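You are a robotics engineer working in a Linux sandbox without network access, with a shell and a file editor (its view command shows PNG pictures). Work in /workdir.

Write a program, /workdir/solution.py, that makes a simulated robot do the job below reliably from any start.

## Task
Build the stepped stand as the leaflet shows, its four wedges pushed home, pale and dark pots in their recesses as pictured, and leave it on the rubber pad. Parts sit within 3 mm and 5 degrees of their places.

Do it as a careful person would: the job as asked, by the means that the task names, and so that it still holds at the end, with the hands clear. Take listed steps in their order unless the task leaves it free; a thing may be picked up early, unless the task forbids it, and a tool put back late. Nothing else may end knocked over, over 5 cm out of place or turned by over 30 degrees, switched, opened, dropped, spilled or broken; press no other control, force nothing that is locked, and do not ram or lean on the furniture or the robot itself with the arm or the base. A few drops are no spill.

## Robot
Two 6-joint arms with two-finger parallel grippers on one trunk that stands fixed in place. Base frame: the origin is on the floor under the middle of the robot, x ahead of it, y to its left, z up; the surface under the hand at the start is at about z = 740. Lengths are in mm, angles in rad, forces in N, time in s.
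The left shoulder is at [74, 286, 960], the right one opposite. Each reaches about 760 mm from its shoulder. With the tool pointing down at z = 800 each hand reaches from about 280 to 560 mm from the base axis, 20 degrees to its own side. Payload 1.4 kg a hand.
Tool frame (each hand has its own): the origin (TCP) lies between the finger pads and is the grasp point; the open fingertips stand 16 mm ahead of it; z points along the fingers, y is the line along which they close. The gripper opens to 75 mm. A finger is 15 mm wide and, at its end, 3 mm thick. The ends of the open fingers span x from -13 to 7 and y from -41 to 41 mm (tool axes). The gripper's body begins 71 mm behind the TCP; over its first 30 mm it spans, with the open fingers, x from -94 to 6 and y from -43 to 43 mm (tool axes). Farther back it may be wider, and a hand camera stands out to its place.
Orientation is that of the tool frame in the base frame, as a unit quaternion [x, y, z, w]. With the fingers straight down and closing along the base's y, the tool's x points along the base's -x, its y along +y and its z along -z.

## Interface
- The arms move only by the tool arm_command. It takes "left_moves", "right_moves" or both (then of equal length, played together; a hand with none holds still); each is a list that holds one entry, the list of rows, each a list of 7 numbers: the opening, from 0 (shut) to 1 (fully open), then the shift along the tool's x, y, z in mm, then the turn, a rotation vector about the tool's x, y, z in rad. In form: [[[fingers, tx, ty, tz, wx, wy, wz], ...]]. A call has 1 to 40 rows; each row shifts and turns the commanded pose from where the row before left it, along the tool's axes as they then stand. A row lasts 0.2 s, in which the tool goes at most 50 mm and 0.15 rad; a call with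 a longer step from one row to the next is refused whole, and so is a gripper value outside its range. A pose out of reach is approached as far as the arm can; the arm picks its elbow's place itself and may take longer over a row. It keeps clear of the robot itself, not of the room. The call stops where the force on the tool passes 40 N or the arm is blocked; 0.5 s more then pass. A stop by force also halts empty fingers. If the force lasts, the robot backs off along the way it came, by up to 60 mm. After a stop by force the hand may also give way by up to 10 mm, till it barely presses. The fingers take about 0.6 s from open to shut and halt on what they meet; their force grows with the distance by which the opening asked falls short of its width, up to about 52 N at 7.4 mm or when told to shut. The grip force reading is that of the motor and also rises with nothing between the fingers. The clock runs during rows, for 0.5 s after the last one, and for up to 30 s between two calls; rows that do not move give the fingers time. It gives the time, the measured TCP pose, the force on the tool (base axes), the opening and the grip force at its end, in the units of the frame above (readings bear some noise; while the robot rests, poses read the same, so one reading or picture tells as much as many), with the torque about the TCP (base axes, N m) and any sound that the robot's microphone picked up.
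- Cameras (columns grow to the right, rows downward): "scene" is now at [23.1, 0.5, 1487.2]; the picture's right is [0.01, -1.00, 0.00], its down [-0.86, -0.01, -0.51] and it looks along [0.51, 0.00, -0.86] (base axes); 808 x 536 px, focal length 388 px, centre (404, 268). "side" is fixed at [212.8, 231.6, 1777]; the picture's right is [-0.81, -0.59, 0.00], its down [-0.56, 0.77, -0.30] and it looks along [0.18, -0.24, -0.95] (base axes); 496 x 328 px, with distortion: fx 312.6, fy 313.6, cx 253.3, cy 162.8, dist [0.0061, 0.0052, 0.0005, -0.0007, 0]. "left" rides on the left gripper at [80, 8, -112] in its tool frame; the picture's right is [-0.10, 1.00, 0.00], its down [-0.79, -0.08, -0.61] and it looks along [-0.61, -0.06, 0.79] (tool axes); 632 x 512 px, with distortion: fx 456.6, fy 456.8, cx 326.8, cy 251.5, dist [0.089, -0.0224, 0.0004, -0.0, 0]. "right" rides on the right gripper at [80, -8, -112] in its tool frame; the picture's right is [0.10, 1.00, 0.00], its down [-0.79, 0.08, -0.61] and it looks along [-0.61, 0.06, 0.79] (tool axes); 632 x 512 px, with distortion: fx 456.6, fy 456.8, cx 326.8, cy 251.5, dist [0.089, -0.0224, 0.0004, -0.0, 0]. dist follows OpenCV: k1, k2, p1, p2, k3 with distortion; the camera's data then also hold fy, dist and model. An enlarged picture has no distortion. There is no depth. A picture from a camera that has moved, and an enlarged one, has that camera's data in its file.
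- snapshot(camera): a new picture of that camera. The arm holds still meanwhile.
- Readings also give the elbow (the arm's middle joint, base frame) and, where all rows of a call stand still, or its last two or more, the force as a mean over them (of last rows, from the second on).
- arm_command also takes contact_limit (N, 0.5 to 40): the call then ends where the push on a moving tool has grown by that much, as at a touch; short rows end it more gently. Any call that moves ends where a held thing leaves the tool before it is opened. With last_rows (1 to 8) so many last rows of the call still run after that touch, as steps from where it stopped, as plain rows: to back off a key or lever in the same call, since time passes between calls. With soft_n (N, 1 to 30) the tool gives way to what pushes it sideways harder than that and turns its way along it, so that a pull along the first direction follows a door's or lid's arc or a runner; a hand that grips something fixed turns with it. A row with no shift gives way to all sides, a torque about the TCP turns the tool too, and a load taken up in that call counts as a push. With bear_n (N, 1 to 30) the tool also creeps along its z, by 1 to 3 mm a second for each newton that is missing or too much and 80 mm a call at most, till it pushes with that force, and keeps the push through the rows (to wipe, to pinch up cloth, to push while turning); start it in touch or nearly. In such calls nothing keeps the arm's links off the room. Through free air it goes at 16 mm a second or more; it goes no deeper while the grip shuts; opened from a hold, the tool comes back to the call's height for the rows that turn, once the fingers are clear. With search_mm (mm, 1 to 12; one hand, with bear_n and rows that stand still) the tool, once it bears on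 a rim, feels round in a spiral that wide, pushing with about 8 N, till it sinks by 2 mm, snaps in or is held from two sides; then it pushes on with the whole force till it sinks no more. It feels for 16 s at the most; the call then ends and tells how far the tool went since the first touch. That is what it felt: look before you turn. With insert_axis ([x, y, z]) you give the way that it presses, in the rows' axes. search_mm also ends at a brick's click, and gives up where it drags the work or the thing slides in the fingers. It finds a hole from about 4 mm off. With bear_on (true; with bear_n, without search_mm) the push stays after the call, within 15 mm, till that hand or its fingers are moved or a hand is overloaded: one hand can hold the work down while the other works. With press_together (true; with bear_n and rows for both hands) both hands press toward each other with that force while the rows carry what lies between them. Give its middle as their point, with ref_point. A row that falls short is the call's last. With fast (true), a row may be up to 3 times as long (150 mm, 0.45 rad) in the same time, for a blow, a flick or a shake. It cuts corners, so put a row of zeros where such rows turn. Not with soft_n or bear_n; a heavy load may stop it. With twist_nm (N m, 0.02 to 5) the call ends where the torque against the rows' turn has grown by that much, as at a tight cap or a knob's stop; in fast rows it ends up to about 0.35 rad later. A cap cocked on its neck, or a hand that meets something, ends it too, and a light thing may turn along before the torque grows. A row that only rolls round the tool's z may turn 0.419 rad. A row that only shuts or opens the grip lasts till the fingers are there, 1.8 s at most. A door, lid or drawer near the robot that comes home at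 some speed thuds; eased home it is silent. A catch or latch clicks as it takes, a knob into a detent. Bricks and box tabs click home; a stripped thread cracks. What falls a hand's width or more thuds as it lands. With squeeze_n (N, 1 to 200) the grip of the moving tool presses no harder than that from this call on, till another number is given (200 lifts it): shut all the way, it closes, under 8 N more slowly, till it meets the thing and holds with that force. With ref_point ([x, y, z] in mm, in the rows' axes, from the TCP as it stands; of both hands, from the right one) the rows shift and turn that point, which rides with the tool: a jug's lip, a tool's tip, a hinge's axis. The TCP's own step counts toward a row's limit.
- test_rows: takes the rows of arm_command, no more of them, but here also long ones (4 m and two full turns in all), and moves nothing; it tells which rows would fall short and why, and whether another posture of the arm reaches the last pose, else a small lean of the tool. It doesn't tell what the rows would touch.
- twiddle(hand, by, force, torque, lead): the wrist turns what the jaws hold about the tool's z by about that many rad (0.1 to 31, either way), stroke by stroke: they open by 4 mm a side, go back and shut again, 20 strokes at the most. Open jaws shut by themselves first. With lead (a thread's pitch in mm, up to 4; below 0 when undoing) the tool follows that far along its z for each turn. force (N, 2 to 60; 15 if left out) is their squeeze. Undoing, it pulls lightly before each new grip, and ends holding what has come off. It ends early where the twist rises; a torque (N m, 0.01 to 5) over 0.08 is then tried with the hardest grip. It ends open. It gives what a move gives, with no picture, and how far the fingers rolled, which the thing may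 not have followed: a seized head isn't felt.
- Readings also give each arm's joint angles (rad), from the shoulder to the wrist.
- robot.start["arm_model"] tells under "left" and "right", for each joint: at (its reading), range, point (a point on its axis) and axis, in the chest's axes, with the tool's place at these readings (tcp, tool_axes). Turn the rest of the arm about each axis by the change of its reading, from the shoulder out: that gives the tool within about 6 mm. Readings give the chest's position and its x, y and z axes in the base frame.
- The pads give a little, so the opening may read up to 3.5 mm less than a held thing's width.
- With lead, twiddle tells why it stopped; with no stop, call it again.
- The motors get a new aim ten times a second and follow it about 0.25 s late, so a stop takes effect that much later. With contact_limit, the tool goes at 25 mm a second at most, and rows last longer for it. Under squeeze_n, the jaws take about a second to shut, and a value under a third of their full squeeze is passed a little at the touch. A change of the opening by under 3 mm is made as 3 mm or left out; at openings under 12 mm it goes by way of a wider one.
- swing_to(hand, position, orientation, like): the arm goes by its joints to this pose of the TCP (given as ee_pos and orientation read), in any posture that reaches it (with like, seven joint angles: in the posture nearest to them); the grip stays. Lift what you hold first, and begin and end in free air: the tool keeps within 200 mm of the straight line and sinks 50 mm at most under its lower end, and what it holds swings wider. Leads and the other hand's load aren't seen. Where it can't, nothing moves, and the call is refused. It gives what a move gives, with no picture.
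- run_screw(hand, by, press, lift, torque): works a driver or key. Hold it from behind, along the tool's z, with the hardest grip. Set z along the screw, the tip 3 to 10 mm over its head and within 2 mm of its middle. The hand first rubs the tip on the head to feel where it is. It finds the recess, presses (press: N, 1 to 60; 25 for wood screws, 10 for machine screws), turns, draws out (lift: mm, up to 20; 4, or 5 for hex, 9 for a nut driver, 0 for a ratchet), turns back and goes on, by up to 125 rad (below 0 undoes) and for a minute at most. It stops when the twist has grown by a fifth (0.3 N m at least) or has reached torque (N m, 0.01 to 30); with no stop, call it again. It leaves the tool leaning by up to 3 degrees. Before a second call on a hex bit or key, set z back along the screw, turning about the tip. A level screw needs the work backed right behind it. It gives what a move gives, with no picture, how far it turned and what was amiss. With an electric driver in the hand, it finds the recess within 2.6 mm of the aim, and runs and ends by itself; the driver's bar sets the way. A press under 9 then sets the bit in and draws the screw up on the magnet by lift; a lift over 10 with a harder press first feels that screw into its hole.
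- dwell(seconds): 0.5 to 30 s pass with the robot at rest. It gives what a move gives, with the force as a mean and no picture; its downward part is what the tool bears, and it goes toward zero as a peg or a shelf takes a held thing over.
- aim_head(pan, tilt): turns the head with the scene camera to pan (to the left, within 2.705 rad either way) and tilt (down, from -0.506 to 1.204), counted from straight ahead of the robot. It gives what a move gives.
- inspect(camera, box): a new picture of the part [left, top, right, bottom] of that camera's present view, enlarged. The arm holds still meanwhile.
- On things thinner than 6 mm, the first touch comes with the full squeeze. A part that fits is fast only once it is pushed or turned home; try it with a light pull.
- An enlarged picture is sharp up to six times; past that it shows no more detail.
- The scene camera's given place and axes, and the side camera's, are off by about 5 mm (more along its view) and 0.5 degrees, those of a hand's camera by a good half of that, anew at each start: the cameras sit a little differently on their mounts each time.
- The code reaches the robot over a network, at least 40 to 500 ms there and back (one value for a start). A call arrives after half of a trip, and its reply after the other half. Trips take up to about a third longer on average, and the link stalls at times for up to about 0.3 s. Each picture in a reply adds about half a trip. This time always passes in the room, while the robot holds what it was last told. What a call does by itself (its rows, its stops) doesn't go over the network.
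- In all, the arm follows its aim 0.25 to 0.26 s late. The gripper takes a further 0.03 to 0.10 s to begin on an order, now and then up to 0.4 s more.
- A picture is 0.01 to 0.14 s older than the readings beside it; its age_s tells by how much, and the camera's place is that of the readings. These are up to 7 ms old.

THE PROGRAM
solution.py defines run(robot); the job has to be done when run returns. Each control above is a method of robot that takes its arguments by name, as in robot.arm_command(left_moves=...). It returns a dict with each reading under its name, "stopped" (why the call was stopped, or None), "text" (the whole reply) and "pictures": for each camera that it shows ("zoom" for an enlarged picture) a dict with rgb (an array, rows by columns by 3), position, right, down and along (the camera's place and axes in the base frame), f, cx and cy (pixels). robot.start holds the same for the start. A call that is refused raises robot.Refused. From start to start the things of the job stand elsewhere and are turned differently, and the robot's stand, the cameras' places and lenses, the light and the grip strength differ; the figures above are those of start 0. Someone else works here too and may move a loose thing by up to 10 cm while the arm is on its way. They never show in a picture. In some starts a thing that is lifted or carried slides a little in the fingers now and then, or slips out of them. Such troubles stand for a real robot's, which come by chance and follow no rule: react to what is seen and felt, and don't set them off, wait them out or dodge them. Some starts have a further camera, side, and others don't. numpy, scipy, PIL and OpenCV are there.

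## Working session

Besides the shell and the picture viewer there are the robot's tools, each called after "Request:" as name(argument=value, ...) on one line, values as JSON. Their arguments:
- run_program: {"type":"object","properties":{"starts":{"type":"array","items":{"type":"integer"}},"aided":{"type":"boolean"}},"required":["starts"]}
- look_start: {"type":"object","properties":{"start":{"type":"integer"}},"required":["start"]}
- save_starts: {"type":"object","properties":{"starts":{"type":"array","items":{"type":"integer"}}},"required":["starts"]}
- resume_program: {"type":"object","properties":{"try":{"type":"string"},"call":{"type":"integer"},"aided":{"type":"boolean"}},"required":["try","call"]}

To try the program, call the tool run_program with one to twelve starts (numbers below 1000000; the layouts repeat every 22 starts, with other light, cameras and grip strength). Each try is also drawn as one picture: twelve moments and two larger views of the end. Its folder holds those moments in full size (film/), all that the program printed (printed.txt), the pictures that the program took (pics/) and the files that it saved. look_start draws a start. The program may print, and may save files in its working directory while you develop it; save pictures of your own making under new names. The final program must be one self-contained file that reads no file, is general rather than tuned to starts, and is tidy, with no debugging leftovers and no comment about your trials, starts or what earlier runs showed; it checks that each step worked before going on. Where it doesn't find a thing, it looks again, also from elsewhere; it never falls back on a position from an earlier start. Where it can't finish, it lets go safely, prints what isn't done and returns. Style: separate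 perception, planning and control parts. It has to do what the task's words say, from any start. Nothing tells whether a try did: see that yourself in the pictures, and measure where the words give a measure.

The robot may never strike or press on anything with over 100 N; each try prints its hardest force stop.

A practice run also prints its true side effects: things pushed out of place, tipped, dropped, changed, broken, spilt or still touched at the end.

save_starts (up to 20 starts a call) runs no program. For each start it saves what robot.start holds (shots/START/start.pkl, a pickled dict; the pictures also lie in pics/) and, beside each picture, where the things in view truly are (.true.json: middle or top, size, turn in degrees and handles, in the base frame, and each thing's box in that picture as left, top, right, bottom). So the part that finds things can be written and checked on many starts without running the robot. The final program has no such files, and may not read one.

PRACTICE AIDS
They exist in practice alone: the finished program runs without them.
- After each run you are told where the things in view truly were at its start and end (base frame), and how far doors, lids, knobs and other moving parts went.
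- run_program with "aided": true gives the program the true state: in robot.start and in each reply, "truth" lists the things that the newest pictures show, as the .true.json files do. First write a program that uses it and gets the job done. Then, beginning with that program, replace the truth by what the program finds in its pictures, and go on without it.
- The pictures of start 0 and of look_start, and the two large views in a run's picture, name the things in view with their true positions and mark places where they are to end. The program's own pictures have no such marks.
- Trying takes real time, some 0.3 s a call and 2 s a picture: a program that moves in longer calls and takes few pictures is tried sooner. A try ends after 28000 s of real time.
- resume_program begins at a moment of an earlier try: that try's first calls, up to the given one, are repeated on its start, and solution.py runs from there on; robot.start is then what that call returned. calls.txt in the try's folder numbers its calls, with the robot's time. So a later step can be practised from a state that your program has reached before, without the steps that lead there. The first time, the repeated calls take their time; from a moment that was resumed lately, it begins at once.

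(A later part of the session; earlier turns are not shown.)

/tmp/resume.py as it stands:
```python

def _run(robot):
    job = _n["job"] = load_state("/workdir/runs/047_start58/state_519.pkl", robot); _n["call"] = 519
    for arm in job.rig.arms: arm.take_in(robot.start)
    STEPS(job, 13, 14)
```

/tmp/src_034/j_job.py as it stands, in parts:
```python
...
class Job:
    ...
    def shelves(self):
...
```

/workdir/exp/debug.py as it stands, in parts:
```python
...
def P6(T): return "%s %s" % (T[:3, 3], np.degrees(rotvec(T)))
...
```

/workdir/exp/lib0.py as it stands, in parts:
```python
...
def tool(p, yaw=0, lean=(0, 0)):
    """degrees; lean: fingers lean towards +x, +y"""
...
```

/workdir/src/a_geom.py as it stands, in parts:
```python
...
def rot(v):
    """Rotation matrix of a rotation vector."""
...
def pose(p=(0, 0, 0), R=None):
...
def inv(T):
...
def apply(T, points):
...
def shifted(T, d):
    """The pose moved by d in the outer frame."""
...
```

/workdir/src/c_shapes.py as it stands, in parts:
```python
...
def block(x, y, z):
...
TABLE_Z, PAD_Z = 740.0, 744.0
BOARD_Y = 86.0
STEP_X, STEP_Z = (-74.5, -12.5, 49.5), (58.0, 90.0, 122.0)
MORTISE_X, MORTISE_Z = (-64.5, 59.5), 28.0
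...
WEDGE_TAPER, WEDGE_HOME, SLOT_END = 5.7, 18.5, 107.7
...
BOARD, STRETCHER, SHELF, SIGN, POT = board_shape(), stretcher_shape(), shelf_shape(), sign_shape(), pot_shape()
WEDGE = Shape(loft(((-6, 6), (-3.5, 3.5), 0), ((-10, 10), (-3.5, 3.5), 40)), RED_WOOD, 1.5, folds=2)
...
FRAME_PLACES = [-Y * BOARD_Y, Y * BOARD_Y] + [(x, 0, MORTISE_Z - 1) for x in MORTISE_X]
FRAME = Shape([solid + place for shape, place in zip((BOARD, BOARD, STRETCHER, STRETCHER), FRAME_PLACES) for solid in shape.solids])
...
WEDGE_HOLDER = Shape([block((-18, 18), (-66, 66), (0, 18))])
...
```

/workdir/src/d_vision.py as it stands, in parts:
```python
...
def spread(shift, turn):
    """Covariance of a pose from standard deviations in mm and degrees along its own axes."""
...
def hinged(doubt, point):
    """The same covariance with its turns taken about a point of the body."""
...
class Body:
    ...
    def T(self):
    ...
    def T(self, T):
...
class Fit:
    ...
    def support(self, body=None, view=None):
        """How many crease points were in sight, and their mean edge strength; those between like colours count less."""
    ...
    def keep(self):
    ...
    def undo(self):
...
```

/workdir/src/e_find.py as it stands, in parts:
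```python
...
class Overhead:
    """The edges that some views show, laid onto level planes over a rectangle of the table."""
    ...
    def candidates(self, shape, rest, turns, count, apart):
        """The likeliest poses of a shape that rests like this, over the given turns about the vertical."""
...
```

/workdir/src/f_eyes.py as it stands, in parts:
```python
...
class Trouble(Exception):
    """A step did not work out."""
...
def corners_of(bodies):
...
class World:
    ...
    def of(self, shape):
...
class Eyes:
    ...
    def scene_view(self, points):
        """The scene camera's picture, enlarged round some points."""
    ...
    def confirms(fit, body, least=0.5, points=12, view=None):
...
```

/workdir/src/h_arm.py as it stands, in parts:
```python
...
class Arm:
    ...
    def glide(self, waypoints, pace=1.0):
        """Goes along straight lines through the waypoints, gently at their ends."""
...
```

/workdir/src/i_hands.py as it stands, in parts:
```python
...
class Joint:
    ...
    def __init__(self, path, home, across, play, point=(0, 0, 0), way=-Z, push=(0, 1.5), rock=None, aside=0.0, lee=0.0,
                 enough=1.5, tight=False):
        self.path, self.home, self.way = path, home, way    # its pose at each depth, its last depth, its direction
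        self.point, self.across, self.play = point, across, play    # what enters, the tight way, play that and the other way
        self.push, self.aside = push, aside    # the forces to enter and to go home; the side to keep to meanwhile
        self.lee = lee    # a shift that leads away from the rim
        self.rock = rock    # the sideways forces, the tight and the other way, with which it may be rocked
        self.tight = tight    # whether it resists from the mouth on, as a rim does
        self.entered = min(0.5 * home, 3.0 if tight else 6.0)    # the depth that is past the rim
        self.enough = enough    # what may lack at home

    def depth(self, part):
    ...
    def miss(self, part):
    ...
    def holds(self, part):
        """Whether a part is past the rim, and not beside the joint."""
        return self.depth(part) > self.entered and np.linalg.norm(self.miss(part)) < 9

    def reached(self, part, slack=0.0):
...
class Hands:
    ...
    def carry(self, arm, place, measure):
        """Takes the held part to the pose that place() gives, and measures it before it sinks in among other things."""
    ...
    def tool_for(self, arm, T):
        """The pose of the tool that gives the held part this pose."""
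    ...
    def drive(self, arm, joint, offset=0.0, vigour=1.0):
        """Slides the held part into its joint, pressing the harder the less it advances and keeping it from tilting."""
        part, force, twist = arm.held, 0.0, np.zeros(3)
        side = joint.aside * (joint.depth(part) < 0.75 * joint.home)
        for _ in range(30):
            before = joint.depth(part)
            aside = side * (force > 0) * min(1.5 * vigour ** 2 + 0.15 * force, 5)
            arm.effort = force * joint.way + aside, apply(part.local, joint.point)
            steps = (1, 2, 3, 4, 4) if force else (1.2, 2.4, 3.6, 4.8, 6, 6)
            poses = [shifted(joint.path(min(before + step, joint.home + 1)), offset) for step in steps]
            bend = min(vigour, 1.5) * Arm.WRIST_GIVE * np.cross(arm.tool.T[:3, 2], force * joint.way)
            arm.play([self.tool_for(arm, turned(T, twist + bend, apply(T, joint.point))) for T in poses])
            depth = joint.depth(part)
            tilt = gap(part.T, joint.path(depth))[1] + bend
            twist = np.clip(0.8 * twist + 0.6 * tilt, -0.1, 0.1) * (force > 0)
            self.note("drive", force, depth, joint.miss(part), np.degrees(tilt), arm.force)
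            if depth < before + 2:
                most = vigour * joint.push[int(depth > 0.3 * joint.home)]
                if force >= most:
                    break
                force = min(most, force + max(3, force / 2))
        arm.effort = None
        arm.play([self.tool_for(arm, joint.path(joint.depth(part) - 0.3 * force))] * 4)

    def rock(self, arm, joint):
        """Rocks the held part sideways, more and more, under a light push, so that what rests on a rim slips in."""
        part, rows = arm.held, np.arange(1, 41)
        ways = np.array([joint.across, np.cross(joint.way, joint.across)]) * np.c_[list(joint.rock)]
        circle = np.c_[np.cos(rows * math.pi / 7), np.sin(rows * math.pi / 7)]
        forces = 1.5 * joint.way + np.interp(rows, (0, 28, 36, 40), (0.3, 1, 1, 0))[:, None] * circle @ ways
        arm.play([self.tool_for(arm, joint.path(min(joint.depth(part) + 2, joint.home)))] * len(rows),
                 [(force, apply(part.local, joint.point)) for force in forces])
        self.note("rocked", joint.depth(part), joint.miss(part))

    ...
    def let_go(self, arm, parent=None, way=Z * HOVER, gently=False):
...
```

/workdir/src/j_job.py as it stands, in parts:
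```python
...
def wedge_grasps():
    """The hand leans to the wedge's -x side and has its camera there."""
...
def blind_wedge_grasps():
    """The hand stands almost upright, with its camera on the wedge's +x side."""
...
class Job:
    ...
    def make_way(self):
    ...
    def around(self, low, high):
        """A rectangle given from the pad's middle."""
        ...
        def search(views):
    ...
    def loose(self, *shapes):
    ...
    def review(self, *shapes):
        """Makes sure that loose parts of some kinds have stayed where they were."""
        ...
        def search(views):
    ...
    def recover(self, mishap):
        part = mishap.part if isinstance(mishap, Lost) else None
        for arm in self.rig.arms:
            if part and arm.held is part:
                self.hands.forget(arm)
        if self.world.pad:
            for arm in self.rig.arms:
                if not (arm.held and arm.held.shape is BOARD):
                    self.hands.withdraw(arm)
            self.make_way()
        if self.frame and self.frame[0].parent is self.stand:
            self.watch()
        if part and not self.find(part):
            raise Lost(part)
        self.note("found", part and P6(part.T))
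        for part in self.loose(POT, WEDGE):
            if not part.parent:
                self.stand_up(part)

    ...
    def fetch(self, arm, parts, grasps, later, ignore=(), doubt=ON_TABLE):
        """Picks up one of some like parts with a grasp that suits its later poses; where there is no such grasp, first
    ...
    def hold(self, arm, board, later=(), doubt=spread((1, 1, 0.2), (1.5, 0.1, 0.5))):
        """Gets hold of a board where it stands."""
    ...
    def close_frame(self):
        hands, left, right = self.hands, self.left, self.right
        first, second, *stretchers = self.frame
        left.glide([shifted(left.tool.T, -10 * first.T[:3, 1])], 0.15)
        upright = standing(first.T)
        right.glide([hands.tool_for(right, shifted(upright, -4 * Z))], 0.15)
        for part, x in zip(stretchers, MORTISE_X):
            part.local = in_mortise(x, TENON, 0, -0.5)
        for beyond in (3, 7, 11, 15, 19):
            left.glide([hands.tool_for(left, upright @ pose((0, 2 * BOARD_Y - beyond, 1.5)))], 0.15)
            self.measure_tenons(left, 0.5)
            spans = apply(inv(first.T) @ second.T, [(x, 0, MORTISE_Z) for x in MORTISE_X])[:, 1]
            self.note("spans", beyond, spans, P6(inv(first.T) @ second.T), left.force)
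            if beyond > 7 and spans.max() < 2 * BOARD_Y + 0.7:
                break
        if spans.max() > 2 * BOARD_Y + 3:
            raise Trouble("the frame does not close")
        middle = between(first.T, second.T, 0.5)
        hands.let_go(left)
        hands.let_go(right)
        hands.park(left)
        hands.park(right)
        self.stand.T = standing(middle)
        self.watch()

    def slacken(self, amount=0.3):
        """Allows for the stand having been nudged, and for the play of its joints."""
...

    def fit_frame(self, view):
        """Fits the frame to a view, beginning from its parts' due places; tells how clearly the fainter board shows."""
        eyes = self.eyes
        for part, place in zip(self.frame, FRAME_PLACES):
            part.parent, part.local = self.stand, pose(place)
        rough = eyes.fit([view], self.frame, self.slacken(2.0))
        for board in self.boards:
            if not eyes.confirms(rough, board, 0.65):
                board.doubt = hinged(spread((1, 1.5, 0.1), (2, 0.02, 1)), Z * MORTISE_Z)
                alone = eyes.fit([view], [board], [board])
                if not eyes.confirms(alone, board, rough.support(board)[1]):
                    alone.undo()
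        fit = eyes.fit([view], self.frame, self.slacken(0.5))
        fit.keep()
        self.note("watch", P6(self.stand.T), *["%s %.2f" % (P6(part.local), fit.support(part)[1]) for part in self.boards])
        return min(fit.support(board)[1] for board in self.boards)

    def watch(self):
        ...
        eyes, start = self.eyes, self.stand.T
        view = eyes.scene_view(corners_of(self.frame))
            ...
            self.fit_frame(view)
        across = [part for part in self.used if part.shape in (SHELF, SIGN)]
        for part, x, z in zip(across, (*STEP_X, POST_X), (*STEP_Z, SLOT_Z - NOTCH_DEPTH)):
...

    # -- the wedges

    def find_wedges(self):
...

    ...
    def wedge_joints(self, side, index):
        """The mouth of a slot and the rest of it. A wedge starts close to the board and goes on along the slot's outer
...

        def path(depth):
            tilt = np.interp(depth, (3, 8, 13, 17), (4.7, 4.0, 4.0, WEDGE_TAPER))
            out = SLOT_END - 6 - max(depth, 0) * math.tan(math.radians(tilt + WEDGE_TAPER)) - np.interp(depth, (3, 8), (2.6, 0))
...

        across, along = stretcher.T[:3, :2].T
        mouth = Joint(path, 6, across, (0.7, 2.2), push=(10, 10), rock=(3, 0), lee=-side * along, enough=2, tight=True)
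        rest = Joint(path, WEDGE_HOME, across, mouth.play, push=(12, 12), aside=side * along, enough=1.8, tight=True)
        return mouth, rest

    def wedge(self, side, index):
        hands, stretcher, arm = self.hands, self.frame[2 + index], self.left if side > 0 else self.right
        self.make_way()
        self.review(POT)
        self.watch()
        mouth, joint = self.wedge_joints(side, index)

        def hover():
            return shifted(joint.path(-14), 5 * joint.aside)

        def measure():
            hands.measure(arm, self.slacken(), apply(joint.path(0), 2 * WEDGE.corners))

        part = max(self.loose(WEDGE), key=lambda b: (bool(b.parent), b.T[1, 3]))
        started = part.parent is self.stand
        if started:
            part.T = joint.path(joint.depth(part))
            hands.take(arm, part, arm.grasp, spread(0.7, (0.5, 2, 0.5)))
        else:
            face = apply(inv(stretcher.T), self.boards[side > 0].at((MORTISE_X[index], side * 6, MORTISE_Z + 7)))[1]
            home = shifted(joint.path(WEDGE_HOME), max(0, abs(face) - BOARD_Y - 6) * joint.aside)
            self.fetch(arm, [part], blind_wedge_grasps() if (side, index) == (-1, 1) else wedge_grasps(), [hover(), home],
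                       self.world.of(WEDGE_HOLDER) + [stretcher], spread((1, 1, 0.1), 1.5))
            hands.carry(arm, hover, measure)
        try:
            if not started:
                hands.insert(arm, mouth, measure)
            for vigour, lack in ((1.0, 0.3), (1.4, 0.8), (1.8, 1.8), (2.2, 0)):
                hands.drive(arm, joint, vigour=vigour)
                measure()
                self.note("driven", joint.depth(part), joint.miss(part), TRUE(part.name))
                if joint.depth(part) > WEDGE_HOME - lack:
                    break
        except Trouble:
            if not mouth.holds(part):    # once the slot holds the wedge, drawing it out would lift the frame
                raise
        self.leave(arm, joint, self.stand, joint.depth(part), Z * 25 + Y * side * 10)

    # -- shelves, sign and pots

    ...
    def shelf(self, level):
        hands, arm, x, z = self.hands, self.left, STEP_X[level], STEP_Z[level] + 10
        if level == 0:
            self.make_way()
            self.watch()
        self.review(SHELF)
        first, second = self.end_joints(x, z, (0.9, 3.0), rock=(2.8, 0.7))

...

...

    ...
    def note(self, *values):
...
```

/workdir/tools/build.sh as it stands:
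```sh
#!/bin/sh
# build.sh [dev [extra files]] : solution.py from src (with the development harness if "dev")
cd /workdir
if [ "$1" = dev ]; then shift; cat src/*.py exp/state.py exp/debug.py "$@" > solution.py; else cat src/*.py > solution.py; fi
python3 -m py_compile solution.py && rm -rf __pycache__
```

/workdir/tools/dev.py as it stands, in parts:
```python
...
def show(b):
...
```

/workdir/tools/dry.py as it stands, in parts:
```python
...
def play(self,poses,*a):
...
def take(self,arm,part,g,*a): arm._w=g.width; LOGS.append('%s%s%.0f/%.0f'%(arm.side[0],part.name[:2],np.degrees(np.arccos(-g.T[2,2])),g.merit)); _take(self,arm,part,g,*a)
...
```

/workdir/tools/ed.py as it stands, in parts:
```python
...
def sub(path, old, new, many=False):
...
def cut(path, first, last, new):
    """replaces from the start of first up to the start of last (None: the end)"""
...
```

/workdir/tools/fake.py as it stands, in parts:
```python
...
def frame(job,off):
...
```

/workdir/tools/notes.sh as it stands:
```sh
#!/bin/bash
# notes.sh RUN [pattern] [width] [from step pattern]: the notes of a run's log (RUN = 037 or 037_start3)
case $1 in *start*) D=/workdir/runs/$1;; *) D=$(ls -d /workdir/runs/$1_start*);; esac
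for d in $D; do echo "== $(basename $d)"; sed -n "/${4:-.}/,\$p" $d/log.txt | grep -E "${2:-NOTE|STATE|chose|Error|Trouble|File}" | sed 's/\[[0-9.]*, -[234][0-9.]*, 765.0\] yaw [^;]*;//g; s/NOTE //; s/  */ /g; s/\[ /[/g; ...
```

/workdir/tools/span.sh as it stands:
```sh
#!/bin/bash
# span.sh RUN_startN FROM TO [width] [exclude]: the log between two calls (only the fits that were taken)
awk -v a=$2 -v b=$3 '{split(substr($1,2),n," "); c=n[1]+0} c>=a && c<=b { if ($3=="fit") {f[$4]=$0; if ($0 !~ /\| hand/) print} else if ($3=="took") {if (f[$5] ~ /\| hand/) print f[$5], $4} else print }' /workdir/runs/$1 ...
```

```bash
cd /workdir && python3 - <<'E'
exec(open('/workdir/tools/ed.py').read())
cut(J,'    def fit_frame(self, view):','        across = [part for part in self.used if part.shape in (SHELF, SIGN)]','''    def fit_frame(self, view, start):
        """Fits the frame to a view, beginning from its parts' due places at a pose; tells how clearly the boards show."""
        eyes, self.stand.T = self.eyes, start
        for part, place in zip(self.frame, FRAME_PLACES):
            part.parent, part.local = self.stand, pose(place)
        rough = eyes.fit([view], self.frame, self.slacken(2.0))
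        for board in self.boards:
            if not eyes.confirms(rough, board, 0.65):
                board.doubt = hinged(spread((1, 3, 0.1), (2.2, 0.02, 2)), Z * MORTISE_Z)
                alone = eyes.fit([view], [board], [board])
                if not eyes.confirms(alone, board, rough.support(board)[1]):
                    alone.undo()
        fit = eyes.fit([view], self.frame, self.slacken(0.5))
        fit.keep()
        self.note("watch", P6(self.stand.T), *["%s %.2f" % (P6(part.local), fit.support(part)[1]) for part in self.boards])
        return np.mean([fit.support(board)[1] for board in self.boards])

    def watch(self):
        """Measures the frame afresh, searching the pad for it if need be, and then what lies across it."""
        eyes, starts = self.eyes, [self.stand.T]
        view = eyes.scene_view(corners_of(self.frame))
        if self.fit_frame(view, self.stand.T) < 0.6:
            low, high = self.around(-220, 220)
            view = eyes.scene_view(block(*zip(low, high), (PAD_Z, PAD_Z + 60)))
            likely = Overhead([view], low, high).candidates(FRAME, pose(Z * PAD_Z), np.radians(range(-40, 41, 2)), 6, 12)
            self.fit_frame(view, max(starts + [T for _, T in likely], key=lambda T: self.fit_frame(view, T)))
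            view = eyes.scene_view(corners_of(self.frame))
            self.fit_frame(view, self.stand.T)
''')
E
cd tools && cat > /tmp/f.sh <<'E'
(python3 wt.py 050_start51 275 277 406 439; python3 wt.py 050_start53 619 621 813 989 996;  python3 wt.py 050_start57 610 775 944 1106 1272) 2>&1 | sed 's/  */ /g' | cut -c1-150 | grep -B1 -E "^[0-9.]+s$" | grep -v '^--$'
E
bash /tmp/f.sh; for n in 050_start36 050_start67 049_start50; do grep "NOTE watch" ../runs/$n/log.txt | sed 's/.*\] \([0-9.]*\) \[.*\] \([0-9.]*\)$/\1,\2/' | tr '\n' ' '; echo; done
```

```text
275 watch [392.6 -20.6 744. ] [-0. -0. 0.9] [ -0.2 -86. 0. ] [ 0. -0. 0.] 0.83 [-0.3 86.6 -0. ] [-0.2 -0. -0.2] 0.86
0.4s
275 watch [391.8 -20.9 744. ] [-0. 0. 1.6] [ 0.7 -85.2 0.1] [ 0.3 -0. -6.3] 0.40 [ 1.2 93.7 0.1] [-0.1 0. -7. ] 0.86
0.5s
275 watch [390.7 -21.1 744. ] [-0. 0. 1.1] [ -0.7 -84.3 -0. ] [ 0.4 -0. -5.8] 0.41 [ 1.4 93.8 0.1] [-0.1 0. -6.5] 0.87
0.5s
619 watch [362.3 -63.6 744. ] [0. 0. 2.8] [ -0.2 -86.1 0. ] [-0.1 -0. -0. ] 0.87 [-0.2 86.5 0.1] [ 2. 0. -0.1] 0.82
0.4s
619 watch [359.3 -50.8 744. ] [-0. 0. -1.1] [ 0.2 -87. 0. ] [-2.5 0. -1. ] 0.63 [-0.3 86.2 -0. ] [-0.2 -0. -1.2] 0.63
3.4s
619 watch [345.6 -43.8 744. ] [-0. 0. -5.4] [ 0.3 -82.4 0. ] [ 1.3 0. -1.1] 0.33 [-0.9 89. -0. ] [-0.9 -0. -1.9] 0.61
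2.8s
619 watch [345.3 -41.1 744. ] [-0. 0. -5.4] [ 0.6 -87. 0. ] [0.6 0. 0.1] 0.29 [-0.4 86.5 -0. ] [-0.7 -0. -1.7] 0.63
2.8s
610 watch [ 347.9 -108.6 744. ] [-0. 0. -0.1] [ 0.4 -87.4 0.1] [-3.2 0. -1.2] 0.61 [-0.6 86.4 -0. ] [-0.3 -0. -1.6] 0.61
4.1s
610 watch [339.9 -86.5 744. ] [-0. -0. -9.6] [ 0.1 -85.1 0. ] [-5.3 0. -1.9] 0.81 [-0.6 90.4 -0. ] [-0.4 -0. -2.2] 0.44
3.9s
610 watch [338.8 -52.8 744. ] [ -0. 0. -20.2] [ -0.1 -93. 0.3] [-5.8 -0. -2.3] 0.72 [-0.4 84.3 -0. ] [-0.7 -0. -1.3] 0.48
4.2s
610 watch [338.6 -48.6 744. ] [ 0. -0. -26.2] [ -0.2 -85.8 0. ] [-5.7 -0. -2.3] 0.78 [ 0. 89.1 0. ] [-0.3 0. -3. ] 0.73
4.2s
0.84,0.77 0.84,0.80 0.84,0.80 0.84,0.81 0.85,0.80 0.85,0.82 0.86,0.74 0.86,0.71 0.87,0.75 0.88,0.71 0.86,0.71 0.86,0.84 0.86,0.76 0.86,0.76 0.86,0.79 0.86,0.77 
0.80,0.84 0.81,0.85 0.81,0.86 0.80,0.86 0.81,0.84 0.80,0.85 0.82,0.89 0.79,0.88 0.79,0.86 0.80,0.89 0.84,0.87 0.82,0.89 0.81,0.91 0.83,0.89 
0.80,0.86 0.82,0.87 0.81,0.87 0.82,0.87 0.83,0.88 0.84,0.88 0.85,0.91 0.84,0.88 0.79,0.89 
```

```bash
cd /workdir && python3 - <<'E'
exec(open('/workdir/tools/ed.py').read())
sub(J,"        return np.mean([fit.support(board)[1] for board in self.boards])","        return [fit.support(board)[1] for board in self.boards]")
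sub(J,"        if self.fit_frame(view, self.stand.T) < 0.6:","        if min(self.fit_frame(view, self.stand.T)) < 0.55:")
sub(J,"key=lambda T: self.fit_frame(view, T)))","key=lambda T: sum(self.fit_frame(view, T))))")
E
cd tools; (python3 wt.py 050_start51 275 406 439) 2>&1 | sed 's/  */ /g' | cut -c1-150 | grep -B1 -E "^[0-9.]+s$" | grep -v '^--$'
```

```text
275 watch [381. -13.5 744. ] [ 0. -0. -6.3] [ -0.2 -91.1 -0. ] [ 0. -0. 3.2] 0.81 [-0. 86.8 0. ] [-0.1 -0. 0.9] 0.87
5.5s
275 watch [381. -13.1 744. ] [ 0. -0. -6.3] [ -0.2 -91.4 -0. ] [ 0.1 -0. 3.2] 0.81 [-0.1 86.4 0. ] [-0.1 -0. 0.9] 0.88
5.1s
```

```bash
cd /workdir && cat > /tmp/sp.py <<'E'
import re,glob,numpy as np
from scipy.spatial.transform import Rotation as Ro
rows=[]
for d in sorted(glob.glob('/workdir/runs/0[45][890]_start*')):
    s=open(d+'/log.txt').read(); out=[]
    for a in re.split(r'STATE ',s):
        if not (a.startswith('wedge') or a.startswith('shelf 0')): continue
        w=re.search(r'NOTE watch (.*)',a)
        if not w: continue
        v=np.array([float(x) for x in re.findall(r'-?\d+\.?\d*',w[1])])
        if len(v)<20: continue
        P=lambda o,x,z: (v[o:o+3]+Ro.from_rotvec(np.radians(v[o+3:o+6])).apply([x,0,z]))[1]
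        g=[P(13,x,28)-P(6,x,28)-172 for x in (-64.5,59.5)]
        out.append('%+.1f %+.1f'%tuple(g)+(' || shelf %+.1f %+.1f %+.1f'%tuple(P(13,x,z)-P(6,x,z)-172 for x,z in ((-74.5,68),(-12.5,100),(49.5,132))) if a.startswith('shelf') else ''))
    print(d[-11:],' | '.join(out))
E
python3 /tmp/sp.py
```

```text
/040_start0 
040_start13 
040_start14 
040_start15 
040_start16 
040_start17 
040_start18 
040_start19 
040_start25 
040_start34 
/040_start5 
/040_start6 
048_start58 -0.3 +0.6
049_start38 +1.2 +0.7 | +2.4 +1.5 | +0.1 +1.4 | -0.2 +1.1 | -0.0 -0.0 || shelf -0.7 -1.2 -1.7
049_start39 +0.8 +0.6 | +2.6 +1.5 | -0.0 +1.9 | +0.2 +1.9 | -0.2 -0.5 || shelf -0.3 -0.5 -0.6
049_start44 +1.4 +1.1 | +0.9 +0.9 | -0.2 +1.1 | -0.2 +1.1 | -0.2 -0.2 || shelf -1.0 -1.7 -2.4
049_start45 +1.1 +0.9 | +1.2 +0.6 | -0.1 +1.2 | +0.0 +1.5 | +0.3 +0.3 || shelf -1.1 -2.1 -3.2
049_start48 +1.0 +0.7 | +3.1 +2.7 | -0.1 +2.1 | -0.3 +1.0 | -0.2 -0.7 || shelf -0.4 -0.8 -1.2
049_start49 +0.6 +0.6 | +0.7 +0.4 | +0.0 +1.5 | -0.1 +1.4 | -0.3 -0.3 || shelf -0.4 -0.5 -0.7
049_start50 +0.5 +0.5 | +1.3 +0.2 | -0.3 +1.4 | -0.2 +2.4 | -0.1 -0.1 || shelf -0.2 -0.3 -0.3
049_start54 +1.1 +0.8 | +1.6 -0.4 | -0.3 +0.8 | +0.1 +1.4 | -0.0 -0.7 || shelf +0.4 +0.3 +0.3
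049_start55 +1.6 +1.3 | +1.1 +1.1 | +0.3 +1.4 | -0.1 +1.6 | -0.3 -0.5 || shelf -0.7 -1.1 -1.4
049_start59 +1.2 +0.7 | +5.9 +6.3 | -2.4 +12.0 | +3.3 +6.5 | -1.8 -0.5 || shelf -2.3 -2.0 -1.7
049_start69 +0.2 +0.5 | +1.8 +2.0 | -0.2 +1.8 | -0.3 +1.2 | +0.1 +0.1 || shelf -1.0 -1.9 -2.8
049_start80 +0.9 +1.4 | +2.0 +2.0 | +3.4 -2.7 | +2.2 -2.3 | +2.3 +0.6 || shelf +0.4 -2.1 -4.6
050_start36 +1.3 +1.3 | +3.3 +4.4 | -0.3 +0.2 | -0.3 +1.2 | -0.4 +0.0 || shelf -1.0 -1.2 -1.5
050_start40 +0.5 +0.5 | +1.1 +3.4 | -0.1 +2.3 | -0.0 +0.8 | -0.5 -0.2 || shelf -1.0 -1.2 -1.5
050_start41 +2.3 +1.6 | +7.0 +2.4 | -0.0 +2.3 | -0.1 +2.1 | -0.2 -0.2 || shelf -0.9 -1.4 -1.9
050_start46 +1.2 +0.9 | +6.3 +5.4 | -0.1 +2.1 | -0.2 +2.4 | -0.2 +0.4 || shelf -1.0 -1.2 -1.4
050_start51 +0.9 +0.5
050_start52 +0.8 +0.8 | +0.4 +1.5 | -0.2 +2.0 | +0.1 +1.1 | -0.4 -0.6 || shelf -0.9 -1.4 -1.9
050_start53 +0.7 +0.4 | +4.3 +1.3 | +1.2 +2.7 | +1.2 +3.3 | -0.3 -0.5 || shelf -1.8 -3.0 -4.3
050_start56 +1.3 +1.0 | +0.7 +0.7 | -0.3 +1.2 | -0.2 +0.9 | -0.4 -0.4 || shelf -0.7 -0.8 -1.0
050_start57 +1.6 +1.6 | +6.6 +4.0 | +0.2 +3.5 | -0.3 +1.4 | +0.0 +0.4 || shelf -2.4 -4.1 -5.8
050_start67 +0.9 +0.7 | +1.0 +2.1 | -0.3 +1.4 | -0.1 +1.8 | +0.0 +0.0 || shelf -0.7 -1.2 -1.8
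050_start70 +0.9 +0.9 | +2.1 +3.4 | -0.1 +0.8 | +0.3 +1.2 | -0.4 -0.4 || shelf -1.1 -1.6 -2.1
050_start81 +1.0 +0.7 | +2.1 +1.7 | -0.2 +2.0 | -0.2 +1.3 | -0.4 -0.4 || shelf -0.9 -1.3 -1.7
```

```bash
cd /workdir && python3 - <<'E'
exec(open('/workdir/tools/ed.py').read())
sub(J,"(4.7, 4.0, 4.0, WEDGE_TAPER))","(4.7, 4.0, 4.0, WEDGE_TAPER + 0.7))")
sub(J,'''    # -- the wedges
''','''    def spans(self, xs, zs):
        """How much farther apart than is due the boards are at some of their points."""
        first, second = self.boards
        return apply(inv(first.T) @ second.T, [(x, 0, z) for x, z in np.broadcast(xs, zs)])[:, 1] - 2 * BOARD_Y

    def strain_boards(self, press, turn):
        """Both hands take the boards so far inward of their places and turn their tops outward by so many degrees."""
        hands, arms = self.hands, (self.right, self.left)
        try:
            for arm, board in zip(arms, self.boards):
                self.hold(arm, board)
            for share, arm in itertools.product((0.3, 0.65, 1), arms):
                joint = pose((0, arm.sign * (BOARD_Y - share * press), MORTISE_Z), rot(X * -arm.sign * math.radians(share * turn)))
                arm.glide([hands.tool_for(arm, self.stand.T @ joint @ pose(-Z * MORTISE_Z))], 0.15)
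        finally:
            for arm in arms:
                if arm.held:
                    hands.let_go(arm)
        self.make_way()
        self.watch()

    def square_frame(self):
        """Sets boards upright that the wedges have left leaning together, too close for the shelves."""
        self.make_way()
        self.watch()
        for turn in (1.2, 2.4, 3.6):
            self.note("narrow", self.spans(STEP_X, STEP_Z))
            if (self.spans(STEP_X, STEP_Z) > (-0.9, -1.6, -2.4)).all():
                return
            self.strain_boards(0, turn)

    # -- the wedges
''')
sub(J,'''            spans = apply(inv(first.T) @ second.T, [(x, 0, MORTISE_Z) for x in MORTISE_X])[:, 1]
            self.note("spans", beyond, spans, P6(inv(first.T) @ second.T), left.force)
            if beyond > 7 and spans.max() < 2 * BOARD_Y + 0.7:
                break
        if spans.max() > 2 * BOARD_Y + 3:''','''            gape = self.spans(MORTISE_X, MORTISE_Z).max()
            self.note("spans", beyond, gape, P6(inv(first.T) @ second.T), left.force)
            if beyond > 7 and gape < 0.7:
                break
        if gape > 3:''')
sub(J,'''        self.watch()
        mouth, joint = self.wedge_joints(side, index)
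''','''        self.watch()
        for press in (4, 8):
            self.note("gape", self.spans(MORTISE_X, MORTISE_Z))
            if self.spans(MORTISE_X, MORTISE_Z)[index] > 4 and not arm.held:
                self.strain_boards(press, 0)
        mouth, joint = self.wedge_joints(side, index)
''')
sub(J,'''            if not mouth.holds(part):    # once the slot holds the wedge, drawing it out would lift the frame
                raise
''','''            if not mouth.holds(part):    # once the slot holds the wedge, drawing it out would lift the frame
                raise
        if not mouth.holds(part):
            raise Trouble("the wedge is not in its slot")
''')
sub(J,'''        if level == 0:
            self.make_way()
            self.watch()
        self.review(SHELF)''','''        if level == 0 and not arm.held:
            self.square_frame()
        self.review(SHELF)''')
sub(I,'''        return self.depth(part) > self.entered and np.linalg.norm(self.miss(part)) < 9
''','''        return self.entered < self.depth(part) < self.home + self.overrun and np.linalg.norm(self.miss(part)) < 9
''')
sub(I,'''        self.enough = enough    # what may lack at home
''','''        self.enough, self.overrun = enough, overrun    # what may lack at home, and how much deeper it can seem to be
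''')
sub(I,"                 enough=1.5, tight=False):","                 enough=1.5, overrun=np.inf, tight=False):")
sub(J,"lee=-side * along, enough=2, tight=True)","lee=-side * along, enough=2,\n                      overrun=WEDGE_HOME + 2, tight=True)")
sub(I,'''            self.note("drive", force, depth, joint.miss(part), np.degrees(tilt), arm.force)
''','''            self.note("drive", force, depth, joint.miss(part), np.degrees(tilt), arm.force)
            if joint.tight and np.linalg.norm(joint.miss(part)) > 7 + 0.4 * force:
                arm.effort = None
                arm.play([shifted(arm.tool.T, -2 * joint.way)] * 3)
                return False
''')
sub(I,'''        arm.play([self.tool_for(arm, joint.path(joint.depth(part) - 0.3 * force))] * 4)
''','''        arm.play([self.tool_for(arm, joint.path(joint.depth(part) - 0.3 * force))] * 4)
        return True
''')
sub(I,"        forces = 1.5 * joint.way + np","        forces = 1.5 * joint.way + joint.lee + np")
E
sed -n '/def drive/,/def set_down/p' src/i_hands.py | grep -n "drive"
```

```text
1:    def drive(self, arm, joint, offset=0.0, vigour=1.0):
16:            self.note("drive", force, depth, joint.miss(part), np.degrees(tilt), arm.force)
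44:        self.drive(arm, joint, offset, vigour)
47:        self.note("driven", first, TRUE(part.name))
53:            self.drive(arm, joint, 0, vigour)
55:            self.note("driven again", joint.depth(part), joint.miss(part), TRUE(part.name))
```

```bash
cd /workdir && python3 - <<'E'
exec(open('/workdir/tools/ed.py').read())
sub(I,'''                arm.effort = None
                arm.play([shifted(arm.tool.T, -2 * joint.way)] * 3)
                return False
''','''                arm.effort = None
                arm.play([arm.tool.T] * 2)
                raise Trouble("the %s has slid aside" % part.name)
''')
sub(I,'''0.3 * force))] * 4)
        return True
''','''0.3 * force))] * 4)
''')
sub(J,'''        except Trouble:
            if not mouth.holds(part):    # once''','''        except Trouble:
            self.watch()
            if not mouth.holds(part):    # once''')
E
cat tools/resume.sh; cat exp/state.py | head -60; grep -n "STEPS" -A14 exp/debug.py | head -50; grep STATE runs/050_start57/log.txt | tail -6; grep STATE runs/050_start41/log.txt | sed -n 11,14p
```

```text
#!/bin/sh
# resume.sh RUNDIR CALL 'python statements using job' [extra]: solution.py that goes on from a saved state
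cd /workdir
cat > /tmp/resume.py <<F

def _run(robot):
    job = _n["job"] = load_state("/workdir/runs/$1/state_$2.pkl", robot); _n["call"] = $2
    for arm in job.rig.arms: arm.take_in(robot.start)
    $3
F
tools/build.sh dev $4 /tmp/resume.py


import pickle
def _known(): return {id(v): k for k, v in globals().items() if isinstance(v, Shape) or (isinstance(v, type) and v.__module__ == Job.__module__)} | {id(f): "FINGERS[%d]" % i for i, f in enumerate(FINGERS)}
def save_state(job, path):
    names = _known() | {id(job.rig.robot): "robot"}
    class P(pickle.Pickler):
        def persistent_id(self, o): return names.get(id(o))
    with open(path, "wb") as f: P(f).dump(job)
def load_state(path, robot=None):
    class U(pickle.Unpickler):
        def persistent_load(self, n): return robot if n == "robot" else eval(n)
    with open(path, "rb") as f: return U(f).load()
109:def STEPS(job, a, b):
110-    for job.done, s in list(enumerate(job.steps()))[a:b]: job.attempt(*s[1:])
[237 358s] STATE find_wedges step 9
[240 358s] STATE wedge -1 0 step 10
[313 459s] STATE wedge 1 0 step 11
[405 601s] STATE wedge -1 1 step 12
[502 758s] STATE wedge 1 1 step 13
[610 930s] STATE shelf 0 step 14
[269 396s] STATE wedge -1 0 step 10
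[336 491s] STATE wedge 1 0 step 11
[417 620s] STATE wedge -1 1 step 12
[470 700s] STATE wedge 1 1 step 13
```

```bash
cd /workdir && tools/resume.sh 050_start57 610 'STEPS(job,14,15)' && python3 -c "import ast;ast.parse(open('solution.py').read())"
```

```text
(no output)
```

Request:
resume_program(try="050_start57", call=610, aided=true)

```text
start 57: the program ran to its end; ended at 1071 s after 94 calls; force stops 0; side effects: none; picture: runs/051_start57/film.png
truly, at the start (base frame, mm): rubber pad top [365.0, -100.0, 744.0], turned -90.0 degrees; stepped side board middle [350.0, -279.0, 847.0], turned 0.0 degrees; stepped side board middle [350.0, -331.0, 847.0], turned 0.0 degrees; tenoned stretcher middle [503.0, 162.0, 746.0], turned -89.0 degrees; tenoned stretcher middle [570.0, 178.0, 746.0], turned -92.0 degrees; wedge middle [520.0, -359.0, 765.0], turned 0.0 degrees; wedge middle [520.0, -427.0, 765.0], turned 0.0 degrees; wedge middle [520.0, -461.0, 765.0], turned 0.0 degrees; step shelf middle [265.0, 162.0, 745.0], turned -90.0 degrees; pale little pot middle [241.0, -402.0, 768.0], turned -93.0 degrees; dark little pot middle [271.0, -483.0, 768.0], turned -88.0 degrees; step shelf middle [364.0, 166.0, 745.0], turned -92.0 degrees; dark little pot middle [387.0, -472.0, 768.0], turned -1.0 degrees; pale little pot middle [363.0, -394.0, 768.0], turned 143.0 degrees; step shelf middle [441.0, 162.0, 745.0], turned -90.0 degrees; pale little pot middle [511.0, -294.0, 768.0], turned -126.0 degrees
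truly, at the end (base frame, mm): rubber pad top [365.0, -100.0, 744.0], turned -90.0 degrees; stepped side board middle [357.0, -203.0, 846.0], turned 3.0 degrees; stepped side board middle [348.0, -31.0, 846.0], turned 3.0 degrees; tenoned stretcher middle [412.0, -114.0, 772.0], turned -87.0 degrees; tenoned stretcher middle [289.0, -120.0, 772.0], turned -87.0 degrees; wedge middle [294.0, -221.0, 778.0], turned 92.0 degrees; wedge middle [283.0, -20.0, 777.0], turned -87.0 degrees; wedge middle [418.0, -214.0, 779.0], turned -87.0 degrees; wedge middle [407.0, -14.0, 778.0], turned -86.0 degrees; step shelf middle [277.0, -121.0, 807.0], turned -87.0 degrees; pale little pot middle [241.0, -402.0, 768.0], turned -93.0 degrees; dark little pot middle [271.0, -483.0, 768.0], turned -88.0 degrees; step shelf middle [364.0, 166.0, 745.0], turned -92.0 degrees; dark little pot middle [387.0, -472.0, 768.0], turned -1.0 degrees; pale little pot middle [363.0, -394.0, 768.0], turned 143.0 degrees; pale little pot middle [511.0, -294.0, 768.0], turned -126.0 degrees
```

```bash
cd /workdir; N=50 tools/notes.sh 051_start57 "NOTE (watch|narrow|left|TROUBLE|line|driven)|STATE|Error|Trace" 150
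```

```text
== 051_start57
[610 0s] STATE shelf 0 step 14
[612 935s] watch [349.4 -118.5 744. ] [0. 0. 2.9] [-0.3 -86.6 0. ] [-1.1 0. -0. ] 0.86 [-0.3 87.3 0. ] [2.3 -0. 0.2] 0.82
[612 935s] narrow [-1.8 -3.5 -5.2]
[649 995s] watch [349.3 -118.6 744. ] [0. 0. 3.1] [-0.2 -85.8 0. ] [0.3 -0. -0.1] 0.86 [-0.3 85.9 0. ] [0.2 0. 0.1] 0.81
[649 995s] narrow [-0.4 -0.1 0.2]
[671 1027s] line [0.4 -0.6 0. ] -1.83
[674 1031s] line [0.9 -0.5 0. ] -1.48
[680 1040s] driven 6.66 [278, -122, 815] yaw -87.0 tilt 3 z [805, 826]; [364, 166, 745] yaw -92.0 tilt 0 z [740, 750]; [441, 162, 745] yaw -90.0 tilt 
[685 1046s] line [1.7 0.4 0. ] -1.85
[688 1050s] line [-0.5 -0.8 0. ] -2.05
[691 1053s] line [-0.3 -0.1 0. ] -1.62
[698 1064s] driven 10.02 [277, -121, 807] yaw -87.0 tilt 0 z [802, 813]; [364, 166, 745] yaw -92.0 tilt 0 z [740, 750]; [441, 162, 745] yaw -90.0 tilt
[703 1069s] left shelf True 9.96 [-0.8 -0.1 0.1] [0. 0.1 -0.1] [277, -121, 807] yaw -87.0 tilt 0 z [802, 812]; [364, 166, 745] yaw -92.0 tilt 0 z [740
```

```bash
cd /workdir && grep -h "TROUBLE" runs/050_start*/log.txt runs/049_start*/log.txt | sed 's/  */ /g' | cut -c1-90 | sed 's/\[[0-9]* [0-9]*s\] NOTE TROUBLE //; s/\[.*//' | sort | uniq -c | sort -rn; grep -n "TROUBLE" runs/050_start46/log.txt | cut -c1-100; c=$(grep "has met" runs/050_start46/log.txt | head -1 | sed 's/^\[\([0-9]*\).*/\1/'); N=30 tools/span.sh 050_start46 $((c-12)) $((c+3)) 170 "xxx"
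```

```text
     11 the shelf went astray 
      8 a place is out of reach
      7 the shelf does not go into its place
      6 the sign went astray 
      5 the shelf can't be made out in the hand
      5 the pot does not go into its place
      4 the left arm has met something
      3 the wedge went astray 
      3 the pot went astray 
      2 the wedge does not sit in its place
      1 the wedge can't be stood up
      1 the right arm was stopped: stopped in row 9 (right hand): the forc
767:[380 535s] NOTE TROUBLE the left arm has met something
[368] l 6 at [461.6 -69.7 845.5] miss [-0.3 1 0.6] F [0.4 0.3 0 ] o 5.90
[369] fit 198 335/0.84 | hand 38/0.93 d[0.8 0 1.4] [0.1 -0.1 0.1]; wedge 38/0.93 d[0.4 -0 0.5] [-0.2 -0.3 -0.1] calm
[369] > route 
[369] route [[361.0, 22.0, 912.0], [341.0, 41.0, 873.0]] 2.0s
[370] l 28 at [339.6 39.4 875.4] miss [0.9 1.7 -2 ] F [0.6 -0.2 1.2] o 5.90
[372] fit 200 360/0.77 833/0.87 | hand 118/0.88 d[0.5 -0.2 0.8] [-0.2 -0.2 -0.1]; wedge 118/0.88 d[-2.6 0.1 0.6] [0.1 0.9 0.1]; stand 839/0.88 d[0 0 0] [-0 0 -0]; board 1
[373] l 6 at [340.4 32.1 852.2] miss [0.2 7.1 -19.4] F [-2 4.6 8.7] o 5.90
[374] l 3 at [340.6 32 851.6] miss [-0 7.2 -18.7] F [-3.3 5.8 9.9] o 5.90
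[375] l 3 at [341.4 32 851.3] miss [-0.8 7.2 -18.5] F [-3.7 7.3 12.1] o 5.90
[376] l 3 at [341.2 31.8 851 ] miss [-0.6 7.3 -18.2] F [-3 7.4 12.8] o 5.90
[378] fit 202 221/0.66 809/0.73 | hand 112/0.86 d[-1.2 1.5 -1.6] [-0.1 -0.7 0.3]; wedge 112/0.86 d[0.9 0 -0.1] [0 -0.2 0.2]; stand 690/0.71 d[0.4 -1 -0 ] [0 -0 -0.1]; boa
[379] l 5 at [345.9 24.9 851.9] miss [-4.3 9.2 -28 ] F [-5.1 9.1 18.6] o 5.90
[380] l 2 at [348.2 25.2 852.7] miss [-2.3 -0.3 -0.7] F [0.1 1.3 1.1] o 5.90
[380] TROUBLE the left arm has met something
[380] > recover 
[381] l 2 at [348.3 25.5 851.3] miss [-0.1 -0.3 1.4] F [-0.7 -0.2 1.2] o 5.90
[382] l 5 at [347.2 26.8 867 ] miss [1.1 -1.3 4.3] F [-0.6 0.7 0.3] o 5.90
[383] r 2 at [290.2 -405.4 1015.9] miss [-0 0.9 0.2] F [-1 0.3 0.3] o 18.90
```

```bash
cd /workdir && python3 - <<'E'
exec(open('/workdir/tools/ed.py').read())
cut(J,"    def wedge(self, side, index):","        try:\n            if not started:",'''    def wedge(self, side, index):
        hands, stretcher, arm = self.hands, self.frame[2 + index], self.left if side > 0 else self.right

        def gape():
            return max(0, *self.spans(MORTISE_X[index], (MORTISE_Z, STEP_Z[0])))

        def hover():
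            return shifted(joint.path(-14), (4 + gape()) * joint.aside)

        def measure():
            hands.measure(arm, self.slacken(), apply(joint.path(0), 2 * WEDGE.corners))

        self.make_way()
        self.review(POT)
        self.watch()
        for press in (4, 8):
            self.note("gape", gape())
            if gape() > 4 and not arm.held:
                self.strain_boards(press, 0)
        mouth, joint = self.wedge_joints(side, index)
        part = max(self.loose(WEDGE), key=lambda b: (bool(b.parent), b.T[1, 3]))
        started = part.parent is self.stand
        if started:
            part.T = joint.path(joint.depth(part))
            hands.take(arm, part, arm.grasp, spread(0.7, (0.5, 2, 0.5)))
        else:
            self.fetch(arm, [part], blind_wedge_grasps() if (side, index) == (-1, 1) else wedge_grasps(),
                       [hover(), shifted(joint.path(WEDGE_HOME), gape() * joint.aside)],
                       self.world.of(WEDGE_HOLDER) + [stretcher], spread((1, 1, 0.1), 1.5))
            hands.carry(arm, hover, measure)
''')
E
grep -n "def hover" -A2 src/j_job.py | head; cat tools/dry.py | head -40
```

```text
710:        def hover():
711-            return shifted(joint.path(-14), (4 + gape()) * joint.aside)
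712-
--
792:        def hover():
793-            return self.bridge(x - 6, z, (-14, -10))
794-
"""Plans the whole job on a layout without physics or pictures."""
from fake import *
import traceback
import builtins; builtins.TRUE=lambda w:""
LOGS=[]
def play(self,poses,*a):
    if any(self.posture(T) is None for T in poses): raise Trouble('a place is out of reach')
    sl=min(self.slack(T) for T in poses)
    if sl<0.02: LOGS.append('slack %.2f %s'%(sl,self.side))
    put(self,poses[-1]); self.opening=self.opening if self.held else self.order; self.refresh()
Arm.play=play
def set_fingers(self,w):
    self.order=w; self.opening=w if w else self._w; self.refresh()
Arm.set_fingers=set_fingers
_take=Hands.take
def take(self,arm,part,g,*a): arm._w=g.width; LOGS.append('%s%s%.0f/%.0f'%(arm.side[0],part.name[:2],np.degrees(np.arccos(-g.T[2,2])),g.merit)); _take(self,arm,part,g,*a)
Hands.take=take
_rake=Hands.slide
def rake(self,arm,part,g,T,pinch): LOGS.append('R%s%.0f/%.0f'%('IM' if pinch else 'AKE',np.linalg.norm(T[:3,3]-part.T[:3,3]),np.degrees(np.arccos(-g.T[2,2])))); _rake(self,arm,part,g,T,pinch)
Hands.slide=rake
Hands.insert=lambda self,arm,j,m:(self.bring(arm,j.path(-5)),self.bring(arm,j.path(j.home)))
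Hands.seat=lambda self,arm,j,m:self.bring(arm,j.path(j.home))
Eyes.look=Eyes.check=lambda *a,**k:True
Hands.measure=lambda *a,**k:None
Hands.drive=lambda self,arm,j,*a,**k:self.bring(arm,j.path(j.home))
Job.inspect=Job.review=Job.find_wedges=Job.survey=Job.start_up=Job.measure_tenons=lambda *a:None
def _watch(self):
    for part,place in zip(self.frame,[-Y*BOARD_Y,Y*BOARD_Y]+[(x,0,MORTISE_Z-1) for x in MORTISE_X]): part.parent,part.local=self.stand,pose(place)
Job.watch=_watch
Job.note=lambda self,*a:a[0]=='TROUBLE' and LOGS.append('TROUBLE %s'%a[1])
def thread_on(self):
    self.hold(self.right,self.boards[0]); self.hold(self.left,self.boards[1],[self.stand.T@pose(Y*BOARD_Y)])
    self.hands.bring(self.left,self.stand.T@pose(Y*BOARD_Y))
Job.thread_on=thread_on
def _gu(self,r,u): raise r
Job.give_up=_gu
def dry(st,seed=None):
    job=fake(st); w=job.world; rng=np.random.default_rng(seed or 0); LOGS.clear()
    for a in job.rig.arms: a.order=a.opening
    job.boards=sorted(w.of(BOARD),key=lambda b:-b.T[1,3]); job.stand=Body('stand',None,w.pad.T@pose((-10,-14,0)))
```

```bash
cd /workdir && python3 - <<'E'
exec(open('/workdir/tools/ed.py').read())
sub(J,'''        for press in (4, 8):
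            self.note("gape", gape())
            if gape() > 4 and not arm.held:
                self.strain_boards(press, 0)
        mouth, joint = self.wedge_joints(side, index)
        part = max(self.loose(WEDGE), key=lambda b: (bool(b.parent), b.T[1, 3]))
''','''        part = max(self.loose(WEDGE), key=lambda b: (bool(b.parent), b.T[1, 3]))
        for press in (4, 8):
            self.note("gape", gape())
            if gape() > 4 and not part.parent:
                self.strain_boards(press, 0)
        mouth, joint = self.wedge_joints(side, index)
''')
E
cd tools && timeout 400 python3 dry.py 3 2>&1 | tail -3 | cut -c1-400; cd .. && tools/build.sh dev && rm -rf old/src_052 && cp -r src old/src_052
```

```text
3 None [ 315. -100.] 27s ok lsh30/-1 lsh30/-1 RIM32/5 lsh30/-1 lsi45/-2 rpo25/-0 rpo25/-0 rpo25/-0 rpo35/-2 rpo40/-13 rpo60/-5
```

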